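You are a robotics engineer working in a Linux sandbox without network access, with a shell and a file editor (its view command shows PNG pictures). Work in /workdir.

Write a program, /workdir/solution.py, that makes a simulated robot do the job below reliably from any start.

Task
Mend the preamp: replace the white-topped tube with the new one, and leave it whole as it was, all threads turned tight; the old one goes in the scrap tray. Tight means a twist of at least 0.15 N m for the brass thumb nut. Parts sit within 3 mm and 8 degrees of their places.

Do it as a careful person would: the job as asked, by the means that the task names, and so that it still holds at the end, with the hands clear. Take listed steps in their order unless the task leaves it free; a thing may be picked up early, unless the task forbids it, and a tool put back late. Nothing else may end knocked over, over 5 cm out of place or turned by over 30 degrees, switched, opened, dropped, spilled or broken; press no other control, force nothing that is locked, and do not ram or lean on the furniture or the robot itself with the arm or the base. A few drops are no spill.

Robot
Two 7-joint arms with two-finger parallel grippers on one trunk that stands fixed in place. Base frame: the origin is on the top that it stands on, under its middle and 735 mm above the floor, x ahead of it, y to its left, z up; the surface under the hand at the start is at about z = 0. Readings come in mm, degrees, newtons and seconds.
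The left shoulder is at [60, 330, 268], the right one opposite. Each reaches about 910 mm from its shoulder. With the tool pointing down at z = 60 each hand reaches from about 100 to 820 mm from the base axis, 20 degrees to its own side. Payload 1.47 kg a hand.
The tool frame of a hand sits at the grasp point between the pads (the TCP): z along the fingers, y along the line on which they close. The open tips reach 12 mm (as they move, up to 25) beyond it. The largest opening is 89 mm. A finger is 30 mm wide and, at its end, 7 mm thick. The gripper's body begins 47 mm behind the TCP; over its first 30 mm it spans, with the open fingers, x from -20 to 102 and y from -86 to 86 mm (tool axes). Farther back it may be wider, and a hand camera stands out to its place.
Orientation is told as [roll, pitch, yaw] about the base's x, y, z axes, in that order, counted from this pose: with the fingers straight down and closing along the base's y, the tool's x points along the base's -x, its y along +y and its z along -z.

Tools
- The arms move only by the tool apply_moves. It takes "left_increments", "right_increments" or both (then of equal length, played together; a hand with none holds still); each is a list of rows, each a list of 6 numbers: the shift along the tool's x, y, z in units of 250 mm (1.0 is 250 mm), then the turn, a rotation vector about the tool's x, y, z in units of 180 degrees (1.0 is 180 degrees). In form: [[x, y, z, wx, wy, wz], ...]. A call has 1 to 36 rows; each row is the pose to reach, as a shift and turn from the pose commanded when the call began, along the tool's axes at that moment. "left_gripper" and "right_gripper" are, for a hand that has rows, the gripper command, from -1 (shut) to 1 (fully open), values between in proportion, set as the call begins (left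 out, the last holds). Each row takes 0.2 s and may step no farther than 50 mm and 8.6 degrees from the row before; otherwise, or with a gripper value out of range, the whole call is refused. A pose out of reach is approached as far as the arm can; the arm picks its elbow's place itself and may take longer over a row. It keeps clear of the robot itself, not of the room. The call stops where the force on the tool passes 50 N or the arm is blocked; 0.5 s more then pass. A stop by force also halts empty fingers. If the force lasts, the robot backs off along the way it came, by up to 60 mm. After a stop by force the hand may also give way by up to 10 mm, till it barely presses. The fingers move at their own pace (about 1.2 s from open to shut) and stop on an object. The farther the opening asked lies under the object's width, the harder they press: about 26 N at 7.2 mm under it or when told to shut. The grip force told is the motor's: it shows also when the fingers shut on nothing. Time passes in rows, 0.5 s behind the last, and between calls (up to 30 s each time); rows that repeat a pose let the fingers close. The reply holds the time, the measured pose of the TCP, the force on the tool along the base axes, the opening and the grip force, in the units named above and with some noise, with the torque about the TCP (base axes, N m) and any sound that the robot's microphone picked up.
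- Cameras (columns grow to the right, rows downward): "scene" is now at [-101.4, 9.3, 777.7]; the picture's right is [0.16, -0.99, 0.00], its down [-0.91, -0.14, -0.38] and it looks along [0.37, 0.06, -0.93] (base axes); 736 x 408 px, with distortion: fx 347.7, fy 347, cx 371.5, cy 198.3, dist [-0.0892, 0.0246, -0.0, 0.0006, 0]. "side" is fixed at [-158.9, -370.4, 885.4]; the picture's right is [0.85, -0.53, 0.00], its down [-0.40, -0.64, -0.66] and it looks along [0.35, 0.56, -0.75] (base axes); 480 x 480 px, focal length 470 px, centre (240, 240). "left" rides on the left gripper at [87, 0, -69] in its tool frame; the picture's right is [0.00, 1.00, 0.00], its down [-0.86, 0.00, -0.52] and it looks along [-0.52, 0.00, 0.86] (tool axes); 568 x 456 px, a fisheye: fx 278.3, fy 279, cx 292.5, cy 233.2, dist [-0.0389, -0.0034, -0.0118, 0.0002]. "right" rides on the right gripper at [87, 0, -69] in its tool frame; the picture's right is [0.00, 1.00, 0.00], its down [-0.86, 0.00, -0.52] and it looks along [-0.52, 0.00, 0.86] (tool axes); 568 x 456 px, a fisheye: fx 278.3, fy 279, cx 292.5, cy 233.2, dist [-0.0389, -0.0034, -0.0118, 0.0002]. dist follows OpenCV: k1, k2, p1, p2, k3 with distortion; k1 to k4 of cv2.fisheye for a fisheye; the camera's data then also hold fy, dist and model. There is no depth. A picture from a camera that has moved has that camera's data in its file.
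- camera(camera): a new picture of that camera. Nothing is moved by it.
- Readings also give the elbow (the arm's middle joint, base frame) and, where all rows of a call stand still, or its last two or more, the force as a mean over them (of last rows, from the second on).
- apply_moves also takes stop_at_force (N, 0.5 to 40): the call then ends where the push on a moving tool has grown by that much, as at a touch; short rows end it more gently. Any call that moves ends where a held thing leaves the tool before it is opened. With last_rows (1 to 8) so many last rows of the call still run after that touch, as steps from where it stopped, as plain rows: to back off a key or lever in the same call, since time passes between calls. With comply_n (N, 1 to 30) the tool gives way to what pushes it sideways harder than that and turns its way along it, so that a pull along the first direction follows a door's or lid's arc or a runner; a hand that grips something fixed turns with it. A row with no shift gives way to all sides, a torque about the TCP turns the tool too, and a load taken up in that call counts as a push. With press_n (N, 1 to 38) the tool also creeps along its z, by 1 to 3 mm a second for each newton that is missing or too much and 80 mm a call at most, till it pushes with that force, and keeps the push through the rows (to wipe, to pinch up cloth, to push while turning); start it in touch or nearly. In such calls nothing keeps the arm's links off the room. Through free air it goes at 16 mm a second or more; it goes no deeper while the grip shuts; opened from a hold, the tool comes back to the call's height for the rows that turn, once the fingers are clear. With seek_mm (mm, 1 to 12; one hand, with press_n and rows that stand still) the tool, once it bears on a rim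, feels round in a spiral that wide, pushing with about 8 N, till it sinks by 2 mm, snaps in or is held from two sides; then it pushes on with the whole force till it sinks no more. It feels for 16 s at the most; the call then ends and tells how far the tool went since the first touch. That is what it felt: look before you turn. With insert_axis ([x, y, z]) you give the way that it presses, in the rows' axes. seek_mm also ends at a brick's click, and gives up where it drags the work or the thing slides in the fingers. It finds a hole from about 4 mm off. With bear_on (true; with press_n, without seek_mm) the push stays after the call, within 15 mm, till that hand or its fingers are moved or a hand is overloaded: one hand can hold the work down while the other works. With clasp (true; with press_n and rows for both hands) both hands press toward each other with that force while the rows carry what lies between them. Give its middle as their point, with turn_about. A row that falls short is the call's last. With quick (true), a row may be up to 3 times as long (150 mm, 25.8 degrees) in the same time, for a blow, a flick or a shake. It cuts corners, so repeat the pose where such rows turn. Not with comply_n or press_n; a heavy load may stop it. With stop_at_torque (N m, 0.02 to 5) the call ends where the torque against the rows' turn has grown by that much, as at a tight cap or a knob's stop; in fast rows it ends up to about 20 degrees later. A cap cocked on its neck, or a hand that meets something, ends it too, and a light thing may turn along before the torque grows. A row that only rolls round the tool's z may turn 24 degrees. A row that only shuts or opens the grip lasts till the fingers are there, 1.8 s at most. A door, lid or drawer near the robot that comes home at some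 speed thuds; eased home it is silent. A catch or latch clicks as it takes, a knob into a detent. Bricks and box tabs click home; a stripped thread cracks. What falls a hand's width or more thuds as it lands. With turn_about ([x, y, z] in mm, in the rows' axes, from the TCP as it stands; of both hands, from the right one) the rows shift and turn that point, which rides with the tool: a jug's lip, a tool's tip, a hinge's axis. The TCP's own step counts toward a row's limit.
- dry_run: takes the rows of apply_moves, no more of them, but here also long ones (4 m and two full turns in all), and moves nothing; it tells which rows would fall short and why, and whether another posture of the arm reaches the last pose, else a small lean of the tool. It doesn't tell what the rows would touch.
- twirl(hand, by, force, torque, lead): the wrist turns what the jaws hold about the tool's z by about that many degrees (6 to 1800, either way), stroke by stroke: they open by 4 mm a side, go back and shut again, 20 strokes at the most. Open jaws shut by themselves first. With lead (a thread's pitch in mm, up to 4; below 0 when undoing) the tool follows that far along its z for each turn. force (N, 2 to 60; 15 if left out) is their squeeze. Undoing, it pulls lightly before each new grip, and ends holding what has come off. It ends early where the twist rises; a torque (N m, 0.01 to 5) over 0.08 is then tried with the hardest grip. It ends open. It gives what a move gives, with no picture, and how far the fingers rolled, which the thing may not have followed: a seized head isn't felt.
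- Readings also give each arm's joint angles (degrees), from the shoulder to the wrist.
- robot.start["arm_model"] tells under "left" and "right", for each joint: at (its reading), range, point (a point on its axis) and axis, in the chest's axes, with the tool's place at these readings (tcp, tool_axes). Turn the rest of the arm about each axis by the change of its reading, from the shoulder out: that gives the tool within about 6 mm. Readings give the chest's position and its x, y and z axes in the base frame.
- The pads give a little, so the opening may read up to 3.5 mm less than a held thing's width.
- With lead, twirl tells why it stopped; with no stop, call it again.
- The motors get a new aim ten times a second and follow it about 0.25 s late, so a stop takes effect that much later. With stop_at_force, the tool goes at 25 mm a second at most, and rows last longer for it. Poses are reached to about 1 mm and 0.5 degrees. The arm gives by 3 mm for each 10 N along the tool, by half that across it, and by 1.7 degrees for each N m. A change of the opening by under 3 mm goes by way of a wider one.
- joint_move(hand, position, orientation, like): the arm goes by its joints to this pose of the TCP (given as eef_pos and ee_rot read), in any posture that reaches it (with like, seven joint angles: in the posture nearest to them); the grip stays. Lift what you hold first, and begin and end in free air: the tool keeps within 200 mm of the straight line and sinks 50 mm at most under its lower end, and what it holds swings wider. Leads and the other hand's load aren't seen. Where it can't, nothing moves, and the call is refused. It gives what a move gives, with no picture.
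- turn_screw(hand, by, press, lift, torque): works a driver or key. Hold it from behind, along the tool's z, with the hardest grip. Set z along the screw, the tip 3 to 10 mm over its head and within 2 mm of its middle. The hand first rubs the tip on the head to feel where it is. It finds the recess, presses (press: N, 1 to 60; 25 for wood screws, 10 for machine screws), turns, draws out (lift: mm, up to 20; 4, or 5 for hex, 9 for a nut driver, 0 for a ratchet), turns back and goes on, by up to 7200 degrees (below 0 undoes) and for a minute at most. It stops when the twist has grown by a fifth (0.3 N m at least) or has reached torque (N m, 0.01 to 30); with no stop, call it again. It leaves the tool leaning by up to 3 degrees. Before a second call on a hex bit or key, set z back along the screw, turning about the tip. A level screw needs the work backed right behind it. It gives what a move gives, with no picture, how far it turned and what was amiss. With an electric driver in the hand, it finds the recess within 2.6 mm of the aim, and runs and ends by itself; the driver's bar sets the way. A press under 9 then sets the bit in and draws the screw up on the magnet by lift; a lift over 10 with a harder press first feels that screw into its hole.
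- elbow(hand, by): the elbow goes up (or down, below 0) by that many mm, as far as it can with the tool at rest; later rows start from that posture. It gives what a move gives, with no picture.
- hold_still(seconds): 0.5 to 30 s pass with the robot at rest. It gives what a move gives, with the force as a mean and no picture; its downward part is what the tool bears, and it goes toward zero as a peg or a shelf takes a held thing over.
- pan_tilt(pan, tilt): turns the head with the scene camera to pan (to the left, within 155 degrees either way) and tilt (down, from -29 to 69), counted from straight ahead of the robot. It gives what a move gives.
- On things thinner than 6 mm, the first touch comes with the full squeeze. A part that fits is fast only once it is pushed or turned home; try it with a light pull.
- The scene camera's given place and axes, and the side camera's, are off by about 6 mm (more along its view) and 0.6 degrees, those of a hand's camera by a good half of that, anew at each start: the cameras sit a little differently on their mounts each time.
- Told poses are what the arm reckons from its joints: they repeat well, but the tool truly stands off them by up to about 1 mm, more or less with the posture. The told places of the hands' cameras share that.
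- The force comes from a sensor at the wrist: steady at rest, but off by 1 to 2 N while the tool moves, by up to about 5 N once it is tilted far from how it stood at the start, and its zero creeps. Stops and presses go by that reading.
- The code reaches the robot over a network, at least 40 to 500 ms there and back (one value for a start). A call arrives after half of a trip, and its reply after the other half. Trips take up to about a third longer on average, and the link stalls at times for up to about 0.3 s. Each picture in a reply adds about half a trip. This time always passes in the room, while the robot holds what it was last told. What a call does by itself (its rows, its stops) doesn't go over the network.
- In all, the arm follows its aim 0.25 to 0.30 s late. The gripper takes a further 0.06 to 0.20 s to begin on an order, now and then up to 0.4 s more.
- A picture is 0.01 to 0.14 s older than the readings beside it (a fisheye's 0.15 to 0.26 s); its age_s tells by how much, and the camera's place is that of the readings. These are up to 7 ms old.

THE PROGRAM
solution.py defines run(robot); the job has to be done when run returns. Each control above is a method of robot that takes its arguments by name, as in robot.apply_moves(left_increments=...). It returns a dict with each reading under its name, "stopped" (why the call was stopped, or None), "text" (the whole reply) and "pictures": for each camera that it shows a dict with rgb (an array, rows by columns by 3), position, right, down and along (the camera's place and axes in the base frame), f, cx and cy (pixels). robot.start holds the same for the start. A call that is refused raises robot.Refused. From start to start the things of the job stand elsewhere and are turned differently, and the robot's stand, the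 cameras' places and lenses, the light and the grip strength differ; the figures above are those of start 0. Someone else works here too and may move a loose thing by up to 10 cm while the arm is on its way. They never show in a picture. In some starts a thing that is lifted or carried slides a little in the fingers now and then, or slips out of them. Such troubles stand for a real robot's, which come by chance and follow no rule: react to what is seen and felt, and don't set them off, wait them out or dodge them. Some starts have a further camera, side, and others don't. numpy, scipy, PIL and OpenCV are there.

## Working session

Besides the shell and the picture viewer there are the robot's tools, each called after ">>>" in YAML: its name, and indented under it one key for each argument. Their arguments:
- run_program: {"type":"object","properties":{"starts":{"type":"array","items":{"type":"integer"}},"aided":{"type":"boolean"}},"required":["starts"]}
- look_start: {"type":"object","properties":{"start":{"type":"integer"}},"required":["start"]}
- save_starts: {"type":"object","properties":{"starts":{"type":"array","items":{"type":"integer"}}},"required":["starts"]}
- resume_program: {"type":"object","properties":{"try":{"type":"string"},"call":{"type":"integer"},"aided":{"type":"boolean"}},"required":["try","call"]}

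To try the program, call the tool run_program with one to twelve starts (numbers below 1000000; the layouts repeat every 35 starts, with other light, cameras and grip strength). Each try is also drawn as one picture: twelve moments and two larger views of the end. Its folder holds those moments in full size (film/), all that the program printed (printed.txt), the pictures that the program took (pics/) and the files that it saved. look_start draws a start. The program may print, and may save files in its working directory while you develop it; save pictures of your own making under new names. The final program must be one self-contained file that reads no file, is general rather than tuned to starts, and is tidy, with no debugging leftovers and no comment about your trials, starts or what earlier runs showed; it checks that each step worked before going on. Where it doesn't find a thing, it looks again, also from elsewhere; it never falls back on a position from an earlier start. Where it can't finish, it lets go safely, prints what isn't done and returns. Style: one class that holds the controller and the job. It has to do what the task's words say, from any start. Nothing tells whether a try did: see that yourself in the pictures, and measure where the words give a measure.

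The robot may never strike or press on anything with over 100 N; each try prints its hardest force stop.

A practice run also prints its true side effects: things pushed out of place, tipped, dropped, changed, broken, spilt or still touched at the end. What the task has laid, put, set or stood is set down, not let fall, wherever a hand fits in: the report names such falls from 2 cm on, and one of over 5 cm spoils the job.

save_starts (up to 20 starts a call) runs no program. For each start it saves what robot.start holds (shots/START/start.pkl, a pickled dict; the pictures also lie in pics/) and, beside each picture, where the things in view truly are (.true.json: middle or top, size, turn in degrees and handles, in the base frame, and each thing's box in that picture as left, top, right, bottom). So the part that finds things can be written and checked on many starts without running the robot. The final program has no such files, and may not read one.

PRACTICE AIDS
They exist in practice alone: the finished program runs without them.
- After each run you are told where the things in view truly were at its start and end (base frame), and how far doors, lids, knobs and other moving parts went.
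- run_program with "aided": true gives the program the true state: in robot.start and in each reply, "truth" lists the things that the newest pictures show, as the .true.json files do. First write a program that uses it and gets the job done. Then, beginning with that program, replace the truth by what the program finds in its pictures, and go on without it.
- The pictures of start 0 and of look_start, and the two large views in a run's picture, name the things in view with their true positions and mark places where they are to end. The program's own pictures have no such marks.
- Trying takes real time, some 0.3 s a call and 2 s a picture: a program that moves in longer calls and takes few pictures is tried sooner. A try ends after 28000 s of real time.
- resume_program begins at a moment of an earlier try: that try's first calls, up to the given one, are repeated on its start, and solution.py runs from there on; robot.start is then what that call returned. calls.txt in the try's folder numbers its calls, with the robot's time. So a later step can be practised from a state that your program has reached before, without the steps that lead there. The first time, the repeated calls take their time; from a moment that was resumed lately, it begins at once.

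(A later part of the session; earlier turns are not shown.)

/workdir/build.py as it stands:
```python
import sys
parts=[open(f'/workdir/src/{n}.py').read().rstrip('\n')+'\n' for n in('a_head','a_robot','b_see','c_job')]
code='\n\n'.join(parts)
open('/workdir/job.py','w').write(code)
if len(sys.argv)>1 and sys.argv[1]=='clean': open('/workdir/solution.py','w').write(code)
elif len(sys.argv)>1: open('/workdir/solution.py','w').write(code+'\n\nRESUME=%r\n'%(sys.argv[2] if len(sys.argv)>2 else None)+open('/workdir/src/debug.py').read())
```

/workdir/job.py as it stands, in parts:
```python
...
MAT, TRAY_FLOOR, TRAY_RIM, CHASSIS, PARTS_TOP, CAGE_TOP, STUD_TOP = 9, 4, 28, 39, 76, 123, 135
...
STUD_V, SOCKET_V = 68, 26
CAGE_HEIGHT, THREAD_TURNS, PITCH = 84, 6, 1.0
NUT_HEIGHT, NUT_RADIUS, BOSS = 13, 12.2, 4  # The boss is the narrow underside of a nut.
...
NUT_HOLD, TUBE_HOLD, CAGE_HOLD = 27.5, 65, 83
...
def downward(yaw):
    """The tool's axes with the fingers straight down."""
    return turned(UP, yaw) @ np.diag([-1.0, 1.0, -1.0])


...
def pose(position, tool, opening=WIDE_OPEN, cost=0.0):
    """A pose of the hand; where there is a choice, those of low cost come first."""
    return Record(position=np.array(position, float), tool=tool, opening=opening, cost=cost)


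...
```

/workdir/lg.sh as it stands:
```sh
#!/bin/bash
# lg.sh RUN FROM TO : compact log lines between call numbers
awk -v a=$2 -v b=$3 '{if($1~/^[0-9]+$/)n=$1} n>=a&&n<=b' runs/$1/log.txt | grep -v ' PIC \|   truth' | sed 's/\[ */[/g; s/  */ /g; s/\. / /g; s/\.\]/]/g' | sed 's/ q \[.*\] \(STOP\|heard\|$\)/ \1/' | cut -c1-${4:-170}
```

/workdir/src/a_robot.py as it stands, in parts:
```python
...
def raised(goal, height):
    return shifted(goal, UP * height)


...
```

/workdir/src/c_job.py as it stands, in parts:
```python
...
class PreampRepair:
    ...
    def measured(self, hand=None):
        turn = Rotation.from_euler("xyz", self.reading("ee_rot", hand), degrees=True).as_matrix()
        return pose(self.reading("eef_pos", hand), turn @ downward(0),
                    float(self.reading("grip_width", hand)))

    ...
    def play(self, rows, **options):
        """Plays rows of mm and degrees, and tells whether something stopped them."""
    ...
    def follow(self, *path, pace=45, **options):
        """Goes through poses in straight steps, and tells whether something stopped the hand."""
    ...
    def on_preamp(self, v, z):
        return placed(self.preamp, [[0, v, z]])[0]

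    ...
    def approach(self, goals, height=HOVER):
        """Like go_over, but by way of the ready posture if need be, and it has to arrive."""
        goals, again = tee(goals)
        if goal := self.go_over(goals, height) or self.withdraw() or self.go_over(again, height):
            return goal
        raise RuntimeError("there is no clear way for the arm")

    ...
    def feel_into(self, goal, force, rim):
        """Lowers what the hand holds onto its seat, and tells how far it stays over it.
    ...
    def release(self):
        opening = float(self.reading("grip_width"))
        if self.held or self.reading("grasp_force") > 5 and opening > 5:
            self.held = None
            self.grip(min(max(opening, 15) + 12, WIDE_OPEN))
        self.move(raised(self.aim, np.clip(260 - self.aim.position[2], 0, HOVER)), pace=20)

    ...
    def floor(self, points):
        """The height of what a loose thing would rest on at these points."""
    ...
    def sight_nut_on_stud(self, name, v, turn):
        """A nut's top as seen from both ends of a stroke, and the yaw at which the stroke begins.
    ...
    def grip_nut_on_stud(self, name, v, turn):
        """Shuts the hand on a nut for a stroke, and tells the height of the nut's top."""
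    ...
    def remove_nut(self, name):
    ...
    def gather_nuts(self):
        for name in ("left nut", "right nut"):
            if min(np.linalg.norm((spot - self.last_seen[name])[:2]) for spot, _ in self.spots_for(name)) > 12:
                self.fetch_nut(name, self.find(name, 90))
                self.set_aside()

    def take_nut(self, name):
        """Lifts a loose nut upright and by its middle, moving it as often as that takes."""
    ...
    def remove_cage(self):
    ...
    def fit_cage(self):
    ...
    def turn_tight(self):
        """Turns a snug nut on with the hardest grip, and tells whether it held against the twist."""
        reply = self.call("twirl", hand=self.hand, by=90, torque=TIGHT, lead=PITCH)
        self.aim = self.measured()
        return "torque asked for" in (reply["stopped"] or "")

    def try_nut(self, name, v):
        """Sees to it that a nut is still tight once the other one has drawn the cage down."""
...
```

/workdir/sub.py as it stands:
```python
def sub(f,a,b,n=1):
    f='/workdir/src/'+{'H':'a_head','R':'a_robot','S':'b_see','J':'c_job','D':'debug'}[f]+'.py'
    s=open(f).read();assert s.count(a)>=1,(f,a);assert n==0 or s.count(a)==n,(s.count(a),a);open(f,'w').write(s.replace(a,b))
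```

```bash
cd /workdir; python3 - <<'E'
from sub import sub
sub('S','(min(reach, 150),) * 2','(min(reach, 330),) * 2')
sub('H','''STUD_V, SOCKET_V = 68, 26
''','''STUD_V, SOCKET_V = 68, 26
NUTS = {"right nut": -STUD_V, "left nut": STUD_V}
''')
sub('J','''{"cage": 0, "left nut": STUD_V, "right nut": -STUD_V,
                       "old tube": -SOCKET_V, "other tube": SOCKET_V}''','''{"cage": 0, "old tube": -SOCKET_V, "other tube": SOCKET_V} | NUTS''')
sub('J','''partial(self.fit_nut, "right nut", -STUD_V)''','''partial(self.fit_nut, "right nut")''')
sub('J','''partial(self.fit_nut, "left nut", STUD_V)''','''partial(self.fit_nut, "left nut")''')
sub('J','''("try the right nut again", partial(self.try_nut, "right nut", -STUD_V))''','''("try both nuts again", self.try_nuts)''')
sub('J','def sight_nut_on_stud(self, name, v, turn):','def sight_nut_on_stud(self, name, turn):')
sub('J','guess = self.on_preamp(v, CAGE_TOP + NUT_HEIGHT + 3)','guess = self.on_preamp(NUTS[name], CAGE_TOP + NUT_HEIGHT + 3)')
sub('J','def grip_nut_on_stud(self, name, v, turn):','def grip_nut_on_stud(self, name, turn):')
sub('J','self.sight_nut_on_stud(name, v, turn)','self.sight_nut_on_stud(name, turn)')
sub('J','self.grip_nut_on_stud(name, self.fitted[name], -180)','self.grip_nut_on_stud(name, -180)')
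sub('J','''for name in ("left nut", "right nut"):''','''for name in NUTS:''')
sub('J','''    def fit_nut(self, name, v):
        if name not in self.fitted:
            self.take_nut(name)
            seat = self.on_preamp(v, CAGE_TOP + THREAD_TURNS * PITCH + NUT_HOLD)
            goal = self.approach([pose(seat, downward(self.preamp[2] - 180))], 40)
            if self.feel_into(goal, 5, 3) > 3:
                raise RuntimeError(f"the {name} doesn't go over its stud")
            self.fitted[name] = v
            self.release()
        self.grip_nut_on_stud(name, v, 180)
''','''    def set_nut_on_stud(self, name):
        shut_in = name in self.loose and self.floor(self.last_seen[name]) == CHASSIS
        if shut_in or "cage" not in self.fitted:  # The cage has to come off for a nut that fell beside it.
            for other in NUTS.keys() & self.fitted.keys():
                self.remove_nut(other)
            self.remove_cage()
            self.gather_nuts()
            self.fit_cage()
        self.take_nut(name)
        seat = self.on_preamp(NUTS[name], CAGE_TOP + THREAD_TURNS * PITCH + NUT_HOLD)
        goal = self.approach([pose(seat, downward(self.preamp[2] - 180))], 40)
        if self.feel_into(goal, 5, 3) > 3:
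            raise RuntimeError(f"the {name} doesn't go over its stud")
        self.fitted[name] = NUTS[name]
        self.release()

    def fit_nut(self, name):
        if name not in self.fitted:
            self.set_nut_on_stud(name)
        self.grip_nut_on_stud(name, 180)
''')
sub('J','self.sight_nut_on_stud(name, v, -180)','self.sight_nut_on_stud(name, -180)')
sub('J','''    def try_nut(self, name, v):
        """Sees to it that a nut is still tight once the other one has drawn the cage down."""
        self.grip_nut_on_stud(name, v, 180)
        if not self.turn_tight():
            self.release()
            self.fit_nut(name, v)
        self.release()
''','''    def try_nuts(self):
        """Sees to it that each nut is still tight once the other one has drawn the cage down."""
        for name in NUTS:
            if name in self.fitted:
                self.grip_nut_on_stud(name, 180)
                tight = self.turn_tight()
                self.release()
                if tight:
                    continue
            self.fit_nut(name)
''')
E
grep -n "STUD_V\|, v" src/c_job.py | head -30; python3 build.py dev /workdir/runs/033_start0/s0342.pkl; python3 -m pyflakes job.py
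```

```text
12:                                    **{key: np.array(value, float) for key, value in told.items()})
170:                  for name, v in (("left stud", STUD_V), ("right stud", -STUD_V))} | self.loose
174:        for name, v in self.fitted.items():
183:                + [post(self.on_preamp(v, 0), 4, (CHASSIS, CAGE_TOP - 2)) for v in (STUD_V, -STUD_V)]
190:    def on_preamp(self, v, z):
191:        return placed(self.preamp, [[0, v, z]])[0]
312:        view.cast, view.level = np.nanmedian(tint(coarse)), np.nanpercentile(lightness(coarse), 60)
346:    def calibrate(self, views):
348:        tops, sightings = [[0, v, CAGE_TOP + NUT_HEIGHT] for v in (-STUD_V, STUD_V)], []
373:    def check_preamp(self, views):
381:        place, value = fit_place(score, self.preamp, (8, 8, 3))
383:            place, value = fit_place(score, self.preamp, (110, 110, 30))
400:    def spot(self, name, views, around, reach):
428:                found = self.spot(name, views, point, 25)
430:                    found = self.spot(name, views, point, 140)
546:        self.spot("tray", views, self.board, 700)
547:        self.spot("new tube", views, self.board, 520)
670:    def fitted_tube(self, v):
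758:            hand, view = self.measured(), self.look()
python3.13: No module named pyflakes
```

>>> resume_program:
  try: "033_start0"
  call: 342
  aided: true

```text
start 0: the program crashed; ended at 1383 s after 260 calls; force stops 0; side effects: preamp new is still touched; picture: runs/035_start0/film.png
truly, at the start (base frame, mm): tube cage middle [195.0, 150.0, 81.0], turned -90.0 degrees; tube middle [195.0, 176.0, 77.0], turned -90.0 degrees; tube middle [87.0, 220.0, 37.0], turned 159.0 degrees; brass thumb nut middle [195.0, 218.0, 129.0], turned -90.0 degrees; brass thumb nut middle [195.0, 82.0, 129.0], turned -90.0 degrees; white-topped tube middle [195.0, 124.0, 77.0], turned -90.0 degrees; scrap tray top [229.0, -220.0, 4.0], turned -89.0 degrees; teal band t-shirt middle [405.0, 572.0, 36.0], its own corners (two of the hem, then the upper outer ends) [[326.0, 572.0, 2.0], [398.0, 583.0, 2.0], [452.0, 479.0, 1.0], [350.0, 655.0, 1.0]], the middle of its top edge [487.0, 559.0, 5.0], 19% lying open; preamp leaflet middle [511.0, 132.0, 133.0], turned -94.0 degrees; tube preamp middle [219.0, 150.0, 72.0], turned -90.0 degrees; preamp board middle [225.0, 150.0, 12.0], turned -90.0 degrees
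truly, at the end (base frame, mm): tube cage middle [180.0, -54.0, 51.0], turned -90.0 degrees; tube middle [196.0, 176.0, 77.0], turned -90.0 degrees; tube middle [196.0, 124.0, 77.0], turned -90.0 degrees; brass thumb nut middle [289.0, -8.0, 16.0], turned -171.0 degrees; white-topped tube middle [231.0, -215.0, 41.0], turned -90.0 degrees; scrap tray top [229.0, -220.0, 4.0], turned -89.0 degrees; tube preamp middle [220.0, 150.0, 72.0], turned -90.0 degrees; preamp board middle [225.0, 150.0, 12.0], turned -90.0 degrees; preamp leaflet middle [511.0, 132.0, 133.0], turned -94.0 degrees; scrap tray middle [229.0, -220.0, 14.0], turned -89.0 degrees; desk synthesizer middle [260.0, 150.0, -305.0], turned -90.0 degrees; microphone foot middle [250.0, 410.0, -216.0], turned -90.0 degrees; orange band t-shirt middle [395.0, -272.0, 36.0], its own corners (two of the hem, then the upper outer ends) [[474.0, -273.0, 2.0], [402.0, -283.0, 2.0], [348.0, -180.0, 1.0], [450.0, -355.0, 1.0]], the middle of its top edge [313.0, -259.0, 5.0], 19% lying open; microphone board middle [250.0, 410.0, -227.0], turned -90.0 degrees
Trying to lay the nuts ready: the fingers found no room round the right nut
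Trying to fit the new tube: the new tube's pins don't go in
Trying to fit the new tube: the new tube's pins don't go in
Trying to fit the new tube: the new tube's pins don't go in
dev guard
```

```bash
cd /workdir; grep '^##\|^!!' runs/035_start0/log.txt | cut -c1-100; ./lg.sh 035_start0 342 395 190
```

```text
## lay the nuts ready after call 342 00:52:24 preamp [195.1 147.7   0.4]
!! the fingers found no room round the right nut
## let go after call 355 00:52:43 preamp [195.1 147.7   0.4]
## draw back after call 356 00:52:48 preamp [195.1 147.7   0.4]
## lay the nuts ready after call 360 00:52:55 preamp [195.1 147.7   0.4]
## put the old tube in the tray after call 389 00:53:42 preamp [195.1 147.7   0.4]
## fit the new tube after call 440 00:54:49 preamp [194.8 147.4   0.3]
!! the new tube's pins don't go in
## set the new tube down after call 472 00:55:50 preamp [194.8 147.4   0.3]
## let go after call 480 00:56:14 preamp [194.8 147.4   0.3]
## draw back after call 481 00:56:15 preamp [194.8 147.4   0.3]
## fit the new tube after call 485 00:56:21 preamp [194.8 147.4   0.3]
!! the new tube's pins don't go in
## set the new tube down after call 516 00:57:46 preamp [194.8 147.4   0.3]
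## let go after call 524 00:58:16 preamp [194.8 147.4   0.3]
## draw back after call 525 00:58:18 preamp [194.8 147.4   0.3]
## fit the new tube after call 529 00:58:24 preamp [194.8 147.4   0.3]
!! the new tube's pins don't go in
## set the new tube down after call 559 00:59:48 preamp [194.8 147.4   0.3]
## let go after call 567 01:00:18 preamp [194.8 147.4   0.3]
## draw back after call 568 01:00:19 preamp [194.8 147.4   0.3]
## fit the new tube after call 572 01:00:25 preamp [194.8 147.4   0.3]
!! the new tube's pins don't go in
344 t805 r 10 [296.2 97 164.7] [0 -0 180] F [-0.4 0.4 -0.8] Mz 0.04 w 88.4 
345 t806 r 1 [296.4 96.8 164.9] [0 -0 180] F [-0.3 0.2 -0.5] Mz 0.04 w 88.4 
348 t813 r 22 [246.4 169.6 149.7] [0 -0 -94] F [0 0.4 -0.1] Mz 0.03 w 88.4 
349 t815 r 5 [233 184.5 144.9] [0 -0 -75] F [-0.2 0.1 -0.2] Mz 0.04 w 88.4 
350 t817 r 1 [233 184.4 145 ] [0 -0 -75] F [-0.4 0.3 -0.2] Mz 0.03 w 88.4 
353 t823 r 18 [178.4 52 145 ] [-0 0 30] F [-0.4 0.5 0 ] Mz 0.04 w 88.4 
354 t825 r 1 [178.5 52.2 145.3] [-0 0 30] F [-0.1 0.3 -0.2] Mz 0.03 w 88.4 
 = spot_nut {centre=[255.97, 97.17, 45.5] axis=[0.0, 0.0, -1.0] tilt=180.0 score=0.53}
!! the fingers found no room round the right nut
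## let go after call 355 00:52:43 preamp [195.1 147.7 0.4]
356 t832 r 5 [178.8 52.5 215.7] [-0 0 30] F [-0.1 0.5 -0.3] Mz 0.04 w 88.4 
## draw back after call 356 00:52:48 preamp [195.1 147.7 0.4]
358 t838 r 22 [287.1 25.7 298.2] [0 0 -61] F [-0.1 0.3 0.1] Mz 0.03 w 88.4 
359 t843 r 19 [361 -29.7 365.9] [0 0 -135] F [-0.5 0 -0.2] Mz 0.04 w 88.4 
360 t845 r J [360.6 -29.4 365.7] [0 0 -135] F [-0.1 0.5 -0.3] Mz 0.04 w 88.4 
## lay the nuts ready after call 360 00:52:55 preamp [195.1 147.7 0.4]
362 t849 r 10 [295 96.8 166.2] [0 -0 -180] F [-0.6 0.3 0 ] Mz 0.03 w 88.4 
363 t850 r 1 [294.5 96.8 166.3] [0 -0 -180] F [-0.4 0.6 0 ] Mz 0.03 w 88.4 
366 t855 r 15 [232.3 184.4 145.7] [-0 0 -75] F [-0.3 0 -0.3] Mz 0.03 w 88.4 
367 t857 r 1 [232.5 184.1 145.8] [-0 0 -75] F [-0.5 0.2 0 ] Mz 0.03 w 88.4 
370 t863 r 18 [177.3 52 146 ] [0 0 30] F [-0.1 0.2 0.1] Mz 0.03 w 88.4 
371 t864 r 1 [177.3 52 146.1] [0 0 30] F [-0.2 0.1 0 ] Mz 0.03 w 88.4 
 = spot_nut {centre=[256.53, 98.86, 45.5] axis=[0.0, 0.0, 1.0] tilt=0.0 score=0.54}
374 t870 r 1 {'gripper': -0.1} [177.3 52 146.1] [0 0 30] F [-0.1 0.1 0.1] Mz 0.03 w 39.2 
375 t876 r 22 [221.4 86.8 181.7] [0 0 -117] F [-0.7 0.2 -0.2] Mz 0.03 w 39.6 
376 t879 r 11 [242.1 99 136.1] [0 0 -180] F [0 0.3 0.1] Mz 0.02 w 39.2 
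377 t880 r 1 [242.1 98.9 136.4] [0 0 -180] F [-0.1 0.3 -0.1] Mz 0.03 w 39.2 
 = climb [256.84, 97.86, 45.5] 0.5
379 t885 r 14 {'stop_at_force': 8} [242.4 98.1 66.6] [0 0 -180] F [-0.3 0.6 -0.2] Mz 0.03 w 39.2 
380 t887 r 15 {'stop_at_force': 3} [244.7 98.6 67.1] [0 0 -180] F [-1 0.4 -0.2] Mz 0.05 w 39.2 STOP stopped in row 6 (right hand): the force on the tool changed by as much as was asked; the 
381 t889 r 1 {'gripper': -1.0} [244.7 98.8 67.2] [0 0 -180] F [-0.5 0.8 0.5] Mz 0.04 w 24.8 
382 t892 r 6 [244.6 98.7 82.6] [0 0 -180] F [-0.5 0.4 -0.7] Mz 0.02 w 24.8 
383 t894 r 4 [244.6 98.9 137.1] [0 0 -180] F [-0.1 -0.2 -0.5] Mz 0.03 w 24.8 
385 t900 r 21 [286.9 1.8 107 ] [-0 -0 90] F [-0.3 0.1 -0.3] Mz 0.03 w 24.8 
386 t903 r 13 {'stop_at_force': 5} [288 2.3 43.8] [-0 -0 90] F [-0.5 0 -0.1] Mz 0.03 w 24.8 
387 t906 r 10 {'stop_at_force': 4} [288.3 2.7 37.1] [-0 -0 90] F [-0.1 0.2 0 ] Mz 0.03 w 24.8 STOP stopped in row 6 (right hand): the force on the tool changed by as much as was asked; the c
388 t907 r 1 {'gripper': -0.17} [288.3 2.7 37.1] [-0 -0 90] F [-0.2 0.1 -0.2] Mz 0.03 w 36.3 
389 t909 r 5 [288.2 2.6 107 ] [-0 -0 90] F [-0.2 -0.1 -0.1] Mz 0.03 w 36.3 
## put the old tube in the tray after call 389 00:53:42 preamp [195.1 147.7 0.4]
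391 t912 r 1 {'gripper': 1.0} [288.3 2.6 107.1] [-0 -0 90] F [-0.3 0.4 -0.4] Mz 0.03 w 88.8 
392 t915 r 9 [196.6 128.3 223.4] [0 0 90] F [-0.4 0 -0.1] Mz 0.02 w 88.8 
393 t917 r 1 [196.4 128.3 223.4] [0 0 90] F [-0.5 0.1 0 ] Mz 0.03 w 88.8 
```

```bash
cd /workdir; grep -B2 -A3 "'press_n': 22" runs/035_start0/log.txt | sed 's/\[ */[/g; s/  */ /g; s/ q \[.*\] \(STOP\|heard\|$\)/ \1/' | cut -c1-230
```

```text
469 t1077 r 19 {'stop_at_force': 5} [195. 121.5 113. ] [0. 0. -52.] F [-0.2 2.1 1.5] Mz 0.0 w 26.6 
470 t1079 r 6 {'stop_at_force': 4} [195.2 121.5 110.4] [0. 0. -52.] F [-0.2 2.1 -0.4] Mz 0.01 w 26.6 STOP stopped in row 4 (right hand): the force on the tool changed by as much as was asked; the commanded pose now l
471 t1082 r 10 {'press_n': 22} [195.6 122.2 105.1] [0. -0. -52.] F [-2.4 -8.2 21.8] Mz 0.04 w 26.6 heard: snap
472 t1085 r 7 {'stop_at_force': 3} [195.6 122.2 105.1] [0. 0. -52.] F [-0.7 -2.1 9.5] Mz 0.04 w 26.6 
!! the new tube's pins don't go in
 truth [(tube cage, 180, -55, 51, -90, 0), (tube, 196, 175, 77, -90, 0), (tube, 196, 123, 77, -92, 0), (brass thu, 235, -8, 16, -57, 0), (brass thu, 289, -8, 16, -171, 180), (white-top, 231, -215, 41, -90, 0), (scrap tra, 229, -22
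--
513 t1177 r 19 {'stop_at_force': 5} [195. 121.8 114.1] [0. 0. -52.] F [0.8 2.1 1.8] Mz 0.01 w 26.6 
514 t1178 r 5 {'stop_at_force': 4} [195. 121.7 110.1] [0. 0. -52.] F [-0.1 2.5 -1.6] Mz 0.0 w 26.6 STOP stopped in row 4 (right hand): the force on the tool changed by as much as was asked; the commanded pose now l
515 t1182 r 10 {'press_n': 22} [195. 122.9 104.9] [0. 0. -52.] F [-2.8 -6.6 21.9] Mz 0.03 w 26.6 heard: snap
516 t1184 r 7 {'stop_at_force': 3} [195. 122.9 104.9] [0. 0. -52.] F [-0.9 -0.9 9.5] Mz 0.02 w 26.6 
!! the new tube's pins don't go in
 truth [(tube cage, 180, -54, 51, -90, 0), (tube, 196, 175, 77, -90, 0), (tube, 196, 123, 77, -94, 0), (brass thu, 235, -8, 16, -57, 0), (brass thu, 289, -8, 16, -171, 180), (white-top, 231, -215, 41, -90, 0), (scrap tra, 229, -22
--
556 t1276 r 19 {'stop_at_force': 5} [195.3 121.9 113.4] [0. 0. -52.] F [-0.3 1.7 1.6] Mz 0.01 w 26.6 
557 t1278 r 6 {'stop_at_force': 4} [195.3 121.6 110.8] [0. 0. -52.] F [0. 2.4 -0.2] Mz -0.01 w 26.6 STOP stopped in row 4 (right hand): the force on the tool changed by as much as was asked; the commanded pose now l
558 t1281 r 10 {'press_n': 22} [195.6 123. 104.9] [0. -0. -52.] F [-2.3 -5.3 20.7] Mz 0.02 w 26.6 heard: snap
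559 t1284 r 7 {'stop_at_force': 3} [195.6 123. 104.9] [0. 0. -52.] F [-0.6 0.4 8. ] Mz 0.03 w 26.6 
!! the new tube's pins don't go in
 truth [(tube cage, 180, -54, 51, -90, 0), (tube, 196, 176, 77, -90, 0), (tube, 196, 124, 77, -92, 0), (brass thu, 235, -8, 16, -57, 0), (brass thu, 289, -8, 16, -171, 180), (white-top, 231, -215, 41, -90, 0), (scrap tra, 229, -22
--
599 t1375 r 19 {'stop_at_force': 5} [194.8 122.2 113.1] [0. 0. -52.] F [0.1 2.3 1.2] Mz 0.02 w 26.6 
600 t1377 r 5 {'stop_at_force': 4} [194.7 122.1 110.6] [0. 0. -52.] F [-0.2 1.8 -0.2] Mz -0.02 w 26.6 STOP stopped in row 3 (right hand): the force on the tool changed by as much as was asked; the commanded pose now l
601 t1380 r 10 {'press_n': 22} [195.2 123.3 104.6] [0. 0. -52.] F [-2.3 -5.7 20.2] Mz 0.01 w 26.6 heard: snap
602 t1383 r 7 {'stop_at_force': 3} [195.2 123.2 104.6] [0. 0. -52.] F [-0.2 0.6 7.8] Mz 0.02 w 26.6 
!! the new tube's pins don't go in
```

```bash
cd /workdir; python3 - <<'E'
from sub import sub
sub('J','''        if height < 30:
            self.play(np.zeros((10, 6)), press_n=force, **({"seek_mm": 4} if height > rim else {}))
''','''        if height < 30:
            if not self.play(np.zeros((10, 6)), press_n=force, **({"seek_mm": 4} if height > rim else {})):
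                self.play(np.zeros((10, 6)), press_n=1.5)
''')
sub('J','''        start = self.measured()
        if not self.follow(raised(start, 6)''','''        start = self.aim
        if not self.follow(raised(start, 6)''')
E
python3 build.py dev
```

```text
(no output)
```

>>> run_program:
  starts: [0,23,24,1,3,5,8,9,11,13]
  aided: true

```text
start 0: the program crashed; ended at 1442 s after 643 calls; force stops 0; side effects: none; picture: runs/036_start0/film.png
truly, at the start (base frame, mm): tube cage middle [195.0, 150.0, 81.0], turned -90.0 degrees; tube middle [195.0, 176.0, 77.0], turned -90.0 degrees; tube middle [87.0, 220.0, 37.0], turned 159.0 degrees; brass thumb nut middle [195.0, 218.0, 129.0], turned -90.0 degrees; brass thumb nut middle [195.0, 82.0, 129.0], turned -90.0 degrees; white-topped tube middle [195.0, 124.0, 77.0], turned -90.0 degrees; scrap tray top [229.0, -220.0, 4.0], turned -89.0 degrees; teal band t-shirt middle [405.0, 572.0, 36.0], its own corners (two of the hem, then the upper outer ends) [[326.0, 572.0, 2.0], [398.0, 583.0, 2.0], [452.0, 479.0, 1.0], [350.0, 655.0, 1.0]], the middle of its top edge [487.0, 559.0, 5.0], 19% lying open; preamp leaflet middle [511.0, 132.0, 133.0], turned -94.0 degrees; tube preamp middle [219.0, 150.0, 72.0], turned -90.0 degrees; preamp board middle [225.0, 150.0, 12.0], turned -90.0 degrees
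truly, at the end (base frame, mm): tube cage middle [195.0, 149.0, 81.0], turned -90.0 degrees; tube middle [196.0, 175.0, 77.0], turned -90.0 degrees; tube middle [196.0, 123.0, 77.0], turned -92.0 degrees; brass thumb nut middle [241.0, 26.0, 21.0], turned -21.0 degrees; brass thumb nut middle [196.0, 81.0, 129.0], turned 54.0 degrees; white-topped tube middle [230.0, -217.0, 41.0], turned -90.0 degrees; scrap tray top [229.0, -220.0, 4.0], turned -89.0 degrees; scrap tray middle [229.0, -220.0, 14.0], turned -89.0 degrees; tube preamp middle [220.0, 149.0, 72.0], turned -90.0 degrees; preamp board middle [225.0, 150.0, 12.0], turned -90.0 degrees; orange band t-shirt middle [395.0, -272.0, 36.0], its own corners (two of the hem, then the upper outer ends) [[474.0, -273.0, 2.0], [402.0, -283.0, 2.0], [348.0, -180.0, 1.0], [450.0, -355.0, 1.0]], the middle of its top edge [313.0, -259.0, 5.0], 19% lying open; preamp leaflet middle [511.0, 132.0, 133.0], turned -94.0 degrees
Trying to take off the left nut: the left nut slipped out
Trying to tighten the right nut: the right nut slipped out
Trying to tighten the left nut: the fingers found no room round the left nut
Trying to tighten the left nut: the fingers found no room round the left nut
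Trying to tighten the left nut: the fingers found no room round the left nut
dev guard

start 23: the program ran to its end; ended at 1342 s after 687 calls; force stops 0; side effects: none; picture: runs/036_start23/film.png
truly, at the start (base frame, mm): tube cage middle [195.0, 150.0, 81.0], turned -90.0 degrees; tube middle [195.0, 176.0, 77.0], turned -90.0 degrees; tube middle [95.0, 142.0, 37.0], turned 117.0 degrees; brass thumb nut middle [195.0, 218.0, 129.0], turned -90.0 degrees; brass thumb nut middle [195.0, 82.0, 129.0], turned -90.0 degrees; white-topped tube middle [195.0, 124.0, 77.0], turned -90.0 degrees; scrap tray top [215.0, -288.0, 4.0], turned -84.0 degrees; teal band t-shirt middle [405.0, 572.0, 36.0], its own corners (two of the hem, then the upper outer ends) [[326.0, 572.0, 2.0], [398.0, 583.0, 2.0], [452.0, 479.0, 1.0], [350.0, 655.0, 1.0]], the middle of its top edge [487.0, 559.0, 5.0], 19% lying open; preamp leaflet middle [502.0, 63.0, 133.0], turned -73.0 degrees; tube preamp middle [219.0, 150.0, 72.0], turned -90.0 degrees; preamp board middle [225.0, 150.0, 12.0], turned -90.0 degrees
truly, at the end (base frame, mm): tube cage middle [197.0, 150.0, 81.0], turned -90.0 degrees; tube middle [197.0, 177.0, 77.0], turned -90.0 degrees; tube middle [198.0, 125.0, 77.0], turned -89.0 degrees; brass thumb nut middle [197.0, 219.0, 129.0], turned 127.0 degrees; brass thumb nut middle [197.0, 83.0, 129.0], turned 172.0 degrees; white-topped tube middle [215.0, -284.0, 41.0], turned -96.0 degrees; scrap tray top [215.0, -288.0, 4.0], turned -84.0 degrees; preamp leaflet middle [502.0, 63.0, 133.0], turned -73.0 degrees; tube preamp middle [221.0, 151.0, 72.0], turned -90.0 degrees; orange band t-shirt middle [395.0, -272.0, 36.0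], its own corners (two of the hem, then the upper outer ends) [[474.0, -273.0, 2.0], [402.0, -283.0, 2.0], [348.0, -180.0, 1.0], [450.0, -355.0, 1.0]], the middle of its top edge [313.0, -259.0, 5.0], 19% lying open; preamp board middle [226.0, 150.0, 12.0], turned -90.0 degrees
Trying to tighten the right nut: the right nut slipped out
The preamp is mended.

start 24: the program crashed; ended at 258 s after 196 calls; force stops 0; side effects: none; picture: runs/036_start24/film.png
truly, at the start (base frame, mm): tube cage middle [245.0, 200.0, 81.0], turned -90.0 degrees; tube middle [245.0, 226.0, 77.0], turned -90.0 degrees; tube middle [155.0, 404.0, 14.0], turned 51.0 degrees; brass thumb nut middle [245.0, 268.0, 129.0], turned -90.0 degrees; brass thumb nut middle [245.0, 132.0, 129.0], turned -90.0 degrees; white-topped tube middle [245.0, 174.0, 77.0], turned -90.0 degrees; scrap tray top [201.0, -217.0, 4.0], turned -83.0 degrees; teal band t-shirt middle [455.0, 622.0, 36.0], its own corners (two of the hem, then the upper outer ends) [[376.0, 622.0, 2.0], [448.0, 633.0, 2.0], [502.0, 529.0, 1.0], [400.0, 705.0, 1.0]], the middle of its top edge [537.0, 609.0, 5.0], 19% lying open; preamp leaflet middle [520.0, 222.0, 133.0], turned -101.0 degrees; tube preamp middle [269.0, 200.0, 72.0], turned -90.0 degrees; preamp board middle [275.0, 200.0, 12.0], turned -90.0 degrees
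truly, at the end (base frame, mm): tube cage middle [245.0, 200.0, 81.0], turned -90.0 degrees; tube middle [245.0, 226.0, 77.0], turned -90.0 degrees; tube middle [155.0, 404.0, 14.0], turned 51.0 degrees; brass thumb nut middle [245.0, 268.0, 129.0], turned -90.0 degrees; brass thumb nut middle [245.0, 132.0, 129.0], turned -90.0 degrees; white-topped tube middle [245.0, 174.0, 77.0], turned -90.0 degrees; scrap tray top [201.0, -217.0, 4.0], turned -83.0 degrees; orange band t-shirt middle [445.0, -222.0, 36.0], its own corners (two of the hem, then the upper outer ends) [[524.0, -223.0, 2.0], [452.0, -233.0, 2.0], [398.0, -130.0, 1.0], [500.0, -305.0, 1.0]], the middle of its top edge [363.0, -209.0, 5.0], 19% lying open; preamp leaflet middle [520.0, 222.0, 133.0], turned -101.0 degrees; tube preamp middle [269.0, 200.0, 72.0], turned -90.0 degrees; scrap tray middle [201.0, -217.0, 14.0], turned -83.0 degrees; preamp board middle [275.0, 200.0, 12.0], turned -90.0 degrees
Trying to stand the new tube ready: the fingers found no room round the new tube
Trying to stand the new tube ready: the fingers found no room round the new tube
Trying to stand the new tube ready: the fingers found no room round the new tube
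dev guard

start 1: the program crashed; ended at 761 s after 439 calls; force stops 0; side effects: none; picture: runs/036_start1/film.png
truly, at the start (base frame, mm): tube cage middle [195.0, 150.0, 81.0], turned -90.0 degrees; tube middle [195.0, 176.0, 77.0], turned -90.0 degrees; tube middle [223.0, 383.0, 46.0], turned 158.0 degrees; brass thumb nut middle [195.0, 218.0, 129.0], turned -90.0 degrees; brass thumb nut middle [195.0, 82.0, 129.0], turned -90.0 degrees; white-topped tube middle [195.0, 124.0, 77.0], turned -90.0 degrees; scrap tray top [229.0, -198.0, 4.0], turned -108.0 degrees; preamp leaflet middle [495.0, 104.0, 133.0], turned -75.0 degrees; teal band t-shirt middle [405.0, 572.0, 36.0], its own corners (two of the hem, then the upper outer ends) [[326.0, 572.0, 2.0], [398.0, 583.0, 2.0], [452.0, 479.0, 1.0], [350.0, 655.0, 1.0]], the middle of its top edge [487.0, 559.0, 5.0], 19% lying open; tube preamp middle [219.0, 150.0, 72.0], turned -90.0 degrees; preamp board middle [225.0, 150.0, 12.0], turned -90.0 degrees; orange band t-shirt middle [395.0, -272.0, 36.0], its own corners (two of the hem, then the upper outer ends) [[474.0, -273.0, 2.0], [402.0, -283.0, 2.0], [348.0, -180.0, 1.0], [450.0, -355.0, 1.0]], the middle of its top edge [313.0, -259.0, 5.0], 19% lying open
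truly, at the end (base frame, mm): tube cage middle [175.0, -49.0, 51.0], turned -90.0 degrees; tube middle [195.0, 176.0, 77.0], turned -90.0 degrees; tube middle [195.0, 124.0, 77.0], turned -91.0 degrees; brass thumb nut middle [235.0, -8.0, 16.0], turned 123.0 degrees; brass thumb nut middle [289.0, -8.0, 16.0], turned 74.0 degrees; white-topped tube middle [230.0, -194.0, 41.0], turned -91.0 degrees; scrap tray top [229.0, -198.0, 4.0], turned -108.0 degrees; scrap tray middle [229.0, -198.0, 14.0], turned -108.0 degrees; tube preamp middle [219.0, 150.0, 72.0], turned -90.0 degrees; preamp board middle [225.0, 150.0, 12.0], turned -90.0 degrees; orange band t-shirt middle [395.0, -272.0, 36.0], its own corners (two of the hem, then the upper outer ends) [[474.0, -273.0, 2.0], [402.0, -283.0, 2.0], [348.0, -180.0, 1.0], [450.0, -355.0, 1.0]], the middle of its top edge [313.0, -259.0, 5.0], 19% lying open; preamp leaflet middle [495.0, 104.0, 133.0], turned -75.0 degrees
Trying to put the cage back: the cage isn't where it was
Trying to put the cage back: the cage isn't where it was
Trying to put the cage back: the cage isn't where it was
dev guard

start 3: the program ran to its end; ended at 1362 s after 728 calls; force stops 0; side effects: none; picture: runs/036_start3/film.png
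truly, at the start (base frame, mm): tube cage middle [245.0, 200.0, 81.0], turned -90.0 degrees; tube middle [245.0, 226.0, 77.0], turned -90.0 degrees; tube middle [230.0, 340.0, 46.0], turned -56.0 degrees; brass thumb nut middle [245.0, 268.0, 129.0], turned -90.0 degrees; brass thumb nut middle [245.0, 132.0, 129.0], turned -90.0 degrees; white-topped tube middle [245.0, 174.0, 77.0], turned -90.0 degrees; scrap tray top [229.0, -238.0, 4.0], turned -93.0 degrees; preamp leaflet middle [504.0, 210.0, 133.0], turned -91.0 degrees; tube preamp middle [269.0, 200.0, 72.0], turned -90.0 degrees; preamp board middle [275.0, 200.0, 12.0], turned -90.0 degrees; teal band t-shirt middle [455.0, 622.0, 36.0], its own corners (two of the hem, then the upper outer ends) [[376.0, 622.0, 2.0], [448.0, 633.0, 2.0], [502.0, 529.0, 1.0], [400.0, 705.0, 1.0]], the middle of its top edge [537.0, 609.0, 5.0], 19% lying open; orange band t-shirt middle [445.0, -222.0, 36.0], its own corners (two of the hem, then the upper outer ends) [[524.0, -222.0, 2.0], [452.0, -233.0, 2.0], [398.0, -129.0, 1.0], [500.0, -305.0, 1.0]], the middle of its top edge [363.0, -209.0, 5.0], 19% lying open
truly, at the end (base frame, mm): tube cage middle [246.0, 201.0, 81.0], turned -90.0 degrees; tube middle [247.0, 228.0, 77.0], turned -90.0 degrees; tube middle [247.0, 176.0, 77.0], turned -91.0 degrees; brass thumb nut middle [247.0, 270.0, 129.0], turned 132.0 degrees; brass thumb nut middle [247.0, 134.0, 129.0], turned -125.0 degrees; white-topped tube middle [231.0, -229.0, 41.0], turned -94.0 degrees; scrap tray top [229.0, -238.0, 4.0], turned -93.0 degrees; orange band t-shirt middle [445.0, -222.0, 36.0], its own corners (two of the hem, then the upper outer ends) [[524.0, -222.0, 2.0], [452.0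, -233.0, 2.0], [398.0, -129.0, 1.0], [500.0, -305.0, 1.0]], the middle of its top edge [363.0, -209.0, 5.0], 19% lying open; preamp leaflet middle [504.0, 210.0, 133.0], turned -91.0 degrees; tube preamp middle [271.0, 202.0, 72.0], turned -90.0 degrees; scrap tray middle [229.0, -238.0, 14.0], turned -93.0 degrees; preamp board middle [276.0, 201.0, 12.0], turned -90.0 degrees
Trying to put the cage back: the cage doesn't go over the tubes and its studs
The preamp is mended.

start 5: the program ran to its end; ended at 1250 s after 696 calls; force stops 0; side effects: none; picture: runs/036_start5/film.png
truly, at the start (base frame, mm): tube cage middle [245.0, 200.0, 81.0], turned -90.0 degrees; tube middle [245.0, 226.0, 77.0], turned -90.0 degrees; tube middle [232.0, 423.0, 46.0], turned 99.0 degrees; brass thumb nut middle [245.0, 268.0, 129.0], turned -90.0 degrees; brass thumb nut middle [245.0, 132.0, 129.0], turned -90.0 degrees; white-topped tube middle [245.0, 174.0, 77.0], turned -90.0 degrees; scrap tray top [260.0, -228.0, 4.0], turned -77.0 degrees; teal band t-shirt middle [455.0, 622.0, 36.0], its own corners (two of the hem, then the upper outer ends) [[376.0, 622.0, 2.0], [448.0, 633.0, 2.0], [502.0, 529.0, 1.0], [400.0, 705.0, 1.0]], the middle of its top edge [537.0, 609.0, 5.0], 19% lying open; preamp leaflet middle [557.0, 165.0, 133.0], turned -92.0 degrees; tube preamp middle [269.0, 200.0, 72.0], turned -90.0 degrees; preamp board middle [275.0, 200.0, 12.0], turned -90.0 degrees; orange band t-shirt middle [445.0, -222.0, 36.0], its own corners (two of the hem, then the upper outer ends) [[524.0, -222.0, 2.0], [452.0, -233.0, 2.0], [398.0, -129.0, 1.0], [500.0, -305.0, 1.0]], the middle of its top edge [363.0, -209.0, 5.0], 19% lying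 open
truly, at the end (base frame, mm): tube cage middle [247.0, 201.0, 81.0], turned -90.0 degrees; tube middle [248.0, 227.0, 77.0], turned -90.0 degrees; tube middle [248.0, 175.0, 77.0], turned -87.0 degrees; brass thumb nut middle [248.0, 269.0, 129.0], turned -55.0 degrees; brass thumb nut middle [247.0, 133.0, 129.0], turned -126.0 degrees; white-topped tube middle [262.0, -222.0, 41.0], turned -90.0 degrees; scrap tray top [260.0, -228.0, 4.0], turned -77.0 degrees; orange band t-shirt middle [445.0, -222.0, 36.0], its own corners (two of the hem, then the upper outer ends) [[524.0, -222.0, 2.0], [452.0, -233.0, 2.0], [398.0, -129.0, 1.0], [500.0, -305.0, 1.0]], the middle of its top edge [363.0, -209.0, 5.0], 19% lying open; preamp leaflet middle [557.0, 165.0, 133.0], turned -92.0 degrees; tube preamp middle [272.0, 201.0, 72.0], turned -90.0 degrees; scrap tray middle [260.0, -228.0, 14.0], turned -77.0 degrees; preamp board middle [276.0, 201.0, 12.0], turned -90.0 degrees
The preamp is mended.

start 8: the program ran to its end; ended at 1216 s after 650 calls; force stops 0; side effects: none; picture: runs/036_start8/film.png
truly, at the start (base frame, mm): tube cage middle [245.0, 200.0, 81.0], turned -90.0 degrees; tube middle [245.0, 226.0, 77.0], turned -90.0 degrees; tube middle [141.0, 221.0, 37.0], turned 119.0 degrees; brass thumb nut middle [245.0, 268.0, 129.0], turned -90.0 degrees; brass thumb nut middle [245.0, 132.0, 129.0], turned -90.0 degrees; white-topped tube middle [245.0, 174.0, 77.0], turned -90.0 degrees; scrap tray top [251.0, -224.0, 4.0], turned -73.0 degrees; preamp leaflet middle [509.0, 205.0, 133.0], turned -86.0 degrees; tube preamp middle [269.0, 200.0, 72.0], turned -90.0 degrees; preamp board middle [275.0, 200.0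, 12.0], turned -90.0 degrees; teal band t-shirt middle [455.0, 622.0, 36.0], its own corners (two of the hem, then the upper outer ends) [[376.0, 622.0, 2.0], [448.0, 633.0, 2.0], [502.0, 529.0, 1.0], [400.0, 705.0, 1.0]], the middle of its top edge [537.0, 609.0, 5.0], 19% lying open; orange band t-shirt middle [445.0, -222.0, 36.0], its own corners (two of the hem, then the upper outer ends) [[524.0, -223.0, 2.0], [452.0, -233.0, 2.0], [398.0, -130.0, 1.0], [500.0, -305.0, 1.0]], the middle of its top edge [363.0, -209.0, 5.0], 19% lying open
truly, at the end (base frame, mm): tube cage middle [244.0, 199.0, 81.0], turned -90.0 degrees; tube middle [245.0, 225.0, 77.0], turned -90.0 degrees; tube middle [244.0, 173.0, 77.0], turned -88.0 degrees; brass thumb nut middle [245.0, 267.0, 129.0], turned -55.0 degrees; brass thumb nut middle [245.0, 131.0, 129.0], turned -124.0 degrees; white-topped tube middle [252.0, -220.0, 41.0], turned -90.0 degrees; scrap tray top [251.0, -224.0, 4.0], turned -73.0 degrees; orange band t-shirt middle [445.0, -222.0, 36.0], its own corners (two of the hem, then the upper outer ends) [[524.0, -223.0, 2.0], [452.0, -233.0, 2.0], [398.0, -130.0, 1.0], [500.0, -305.0, 1.0]], the middle of its top edge [363.0, -209.0, 5.0], 19% lying open; preamp leaflet middle [509.0, 205.0, 133.0], turned -86.0 degrees; tube preamp middle [269.0, 199.0, 72.0], turned -90.0 degrees; scrap tray middle [251.0, -224.0, 14.0], turned -73.0 degrees; preamp board middle [275.0, 200.0, 12.0], turned -90.0 degrees
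The preamp is mended.

start 9: the program ran to its end; ended at 1233 s after 670 calls; force stops 0; side effects: none; picture: runs/036_start9/film.png
truly, at the start (base frame, mm): tube cage middle [245.0, 200.0, 81.0], turned -90.0 degrees; tube middle [245.0, 226.0, 77.0], turned -90.0 degrees; tube middle [251.0, 452.0, 37.0], turned 1.0 degrees; brass thumb nut middle [245.0, 268.0, 129.0], turned -90.0 degrees; brass thumb nut middle [245.0, 132.0, 129.0], turned -90.0 degrees; white-topped tube middle [245.0, 174.0, 77.0], turned -90.0 degrees; scrap tray top [242.0, -231.0, 4.0], turned -114.0 degrees; teal band t-shirt middle [455.0, 622.0, 36.0], its own corners (two of the hem, then the upper outer ends) [[376.0, 622.0, 2.0], [448.0, 633.0, 2.0], [502.0, 529.0, 1.0], [400.0, 705.0, 1.0]], the middle of its top edge [537.0, 609.0, 5.0], 19% lying open; preamp leaflet middle [573.0, 168.0, 133.0], turned -81.0 degrees; tube preamp middle [269.0, 200.0, 72.0], turned -90.0 degrees; preamp board middle [275.0, 200.0, 12.0], turned -90.0 degrees; orange band t-shirt middle [445.0, -222.0, 36.0], its own corners (two of the hem, then the upper outer ends) [[524.0, -222.0, 2.0], [452.0, -233.0, 2.0], [398.0, -129.0, 1.0], [500.0, -305.0, 1.0]], the middle of its top edge [363.0, -209.0, 5.0], 19% lying open
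truly, at the end (base frame, mm): tube cage middle [245.0, 200.0, 81.0], turned -90.0 degrees; tube middle [245.0, 227.0, 77.0], turned -90.0 degrees; tube middle [245.0, 175.0, 77.0], turned -91.0 degrees; brass thumb nut middle [246.0, 269.0, 129.0], turned -48.0 degrees; brass thumb nut middle [245.0, 133.0, 129.0], turned -124.0 degrees; white-topped tube middle [240.0, -225.0, 41.0], turned -91.0 degrees; scrap tray top [242.0, -231.0, 4.0], turned -114.0 degrees; orange band t-shirt middle [445.0, -222.0, 36.0], its own corners (two of the hem, then the upper outer ends) [[524.0, -222.0, 2.0], [452.0, -233.0, 2.0], [398.0, -129.0, 1.0], [500.0, -305.0, 1.0]], the middle of its top edge [363.0, -209.0, 5.0], 19% lying open; preamp leaflet middle [573.0, 168.0, 133.0], turned -81.0 degrees; tube preamp middle [269.0, 201.0, 72.0], turned -90.0 degrees; scrap tray middle [242.0, -231.0, 14.0], turned -114.0 degrees; preamp board middle [275.0, 201.0, 12.0], turned -90.0 degrees
The preamp is mended.

start 11: the program ran to its end; ended at 1245 s after 712 calls; force stops 0; side effects: none; picture: runs/036_start11/film.png
truly, at the start (base frame, mm): tube cage middle [245.0, 200.0, 81.0], turned -90.0 degrees; tube middle [245.0, 226.0, 77.0], turned -90.0 degrees; tube middle [151.0, 142.0, 37.0], turned 58.0 degrees; brass thumb nut middle [245.0, 268.0, 129.0], turned -90.0 degrees; brass thumb nut middle [245.0, 132.0, 129.0], turned -90.0 degrees; white-topped tube middle [245.0, 174.0, 77.0], turned -90.0 degrees; scrap tray top [254.0, -232.0, 4.0], turned -78.0 degrees; preamp leaflet middle [486.0, 250.0, 133.0], turned -89.0 degrees; tube preamp middle [269.0, 200.0, 72.0], turned -90.0 degrees; preamp board middle [275.0, 200.0,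 12.0], turned -90.0 degrees; orange band t-shirt middle [445.0, -222.0, 36.0], its own corners (two of the hem, then the upper outer ends) [[524.0, -223.0, 2.0], [452.0, -233.0, 2.0], [398.0, -130.0, 1.0], [500.0, -305.0, 1.0]], the middle of its top edge [363.0, -209.0, 5.0], 19% lying open; teal band t-shirt middle [455.0, 622.0, 36.0], its own corners (two of the hem, then the upper outer ends) [[376.0, 622.0, 2.0], [448.0, 633.0, 2.0], [502.0, 529.0, 1.0], [400.0, 705.0, 1.0]], the middle of its top edge [537.0, 609.0, 5.0], 19% lying open
truly, at the end (base frame, mm): tube cage middle [244.0, 201.0, 81.0], turned -90.0 degrees; tube middle [244.0, 227.0, 77.0], turned -90.0 degrees; tube middle [244.0, 175.0, 77.0], turned -92.0 degrees; brass thumb nut middle [244.0, 269.0, 129.0], turned -50.0 degrees; brass thumb nut middle [244.0, 133.0, 129.0], turned -128.0 degrees; white-topped tube middle [252.0, -226.0, 41.0], turned -92.0 degrees; scrap tray top [254.0, -232.0, 4.0], turned -78.0 degrees; orange band t-shirt middle [445.0, -222.0, 36.0], its own corners (two of the hem, then the upper outer ends) [[524.0, -223.0, 2.0], [452.0, -233.0, 2.0], [398.0, -130.0, 1.0], [500.0, -305.0, 1.0]], the middle of its top edge [363.0, -209.0, 5.0], 19% lying open; preamp leaflet middle [486.0, 250.0, 133.0], turned -89.0 degrees; tube preamp middle [268.0, 201.0, 72.0], turned -90.0 degrees; scrap tray middle [254.0, -232.0, 14.0], turned -78.0 degrees; preamp board middle [275.0, 201.0, 12.0], turned -90.0 degrees
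The preamp is mended.

start 13: the program ran to its end; ended at 1393 s after 795 calls; force stops 0; side effects: none; picture: runs/036_start13/film.png
truly, at the start (base frame, mm): tube cage middle [245.0, 200.0, 81.0], turned -90.0 degrees; tube middle [245.0, 226.0, 77.0], turned -90.0 degrees; tube middle [193.0, 337.0, 46.0], turned 69.0 degrees; brass thumb nut middle [245.0, 268.0, 129.0], turned -90.0 degrees; brass thumb nut middle [245.0, 132.0, 129.0], turned -90.0 degrees; white-topped tube middle [245.0, 174.0, 77.0], turned -90.0 degrees; scrap tray top [280.0, -236.0, 4.0], turned -85.0 degrees; preamp leaflet middle [547.0, 204.0, 133.0], turned -82.0 degrees; teal band t-shirt middle [455.0, 622.0, 36.0], its own corners (two of the hem, then the upper outer ends) [[376.0, 622.0, 2.0], [448.0, 633.0, 2.0], [502.0, 529.0, 1.0], [400.0, 705.0, 1.0]], the middle of its top edge [537.0, 609.0, 5.0], 19% lying open; orange band t-shirt middle [445.0, -222.0, 36.0], its own corners (two of the hem, then the upper outer ends) [[524.0, -222.0, 2.0], [452.0, -233.0, 2.0], [398.0, -129.0, 1.0], [500.0, -305.0, 1.0]], the middle of its top edge [363.0, -209.0, 5.0], 19% lying open; tube preamp middle [269.0, 200.0, 72.0], turned -90.0 degrees; preamp board middle [275.0, 200.0, 12.0], turned -90.0 degrees; scrap tray middle [280.0, -236.0, 14.0], turned -85.0 degrees
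truly, at the end (base frame, mm): tube cage middle [246.0, 196.0, 81.0], turned -90.0 degrees; tube middle [246.0, 223.0, 77.0], turned -90.0 degrees; tube middle [247.0, 171.0, 77.0], turned -90.0 degrees; brass thumb nut middle [246.0, 265.0, 129.0], turned -35.0 degrees; brass thumb nut middle [246.0, 129.0, 129.0], turned 71.0 degrees; white-topped tube middle [280.0, -231.0, 41.0], turned -90.0 degrees; scrap tray top [280.0, -236.0, 4.0], turned -85.0 degrees; orange band t-shirt middle [445.0, -222.0, 36.0], its own corners (two of the hem, then the upper outer ends) [[524.0, -222.0, 2.0], [452.0, -233.0, 2.0], [398.0, -129.0, 1.0], [500.0, -305.0, 1.0]], the middle of its top edge [363.0, -209.0, 5.0], 19% lying open; preamp leaflet middle [547.0, 204.0, 133.0], turned -82.0 degrees; tube preamp middle [270.0, 197.0, 72.0], turned -90.0 degrees; scrap tray middle [280.0, -236.0, 14.0], turned -85.0 degrees; preamp board middle [276.0, 199.0, 12.0], turned -90.0 degrees
Trying to tighten the right nut: the right nut slipped out
Trying to tighten the right nut: the fingers missed the right nut
Trying to tighten the left nut: the left nut slipped out
The preamp is mended.
```

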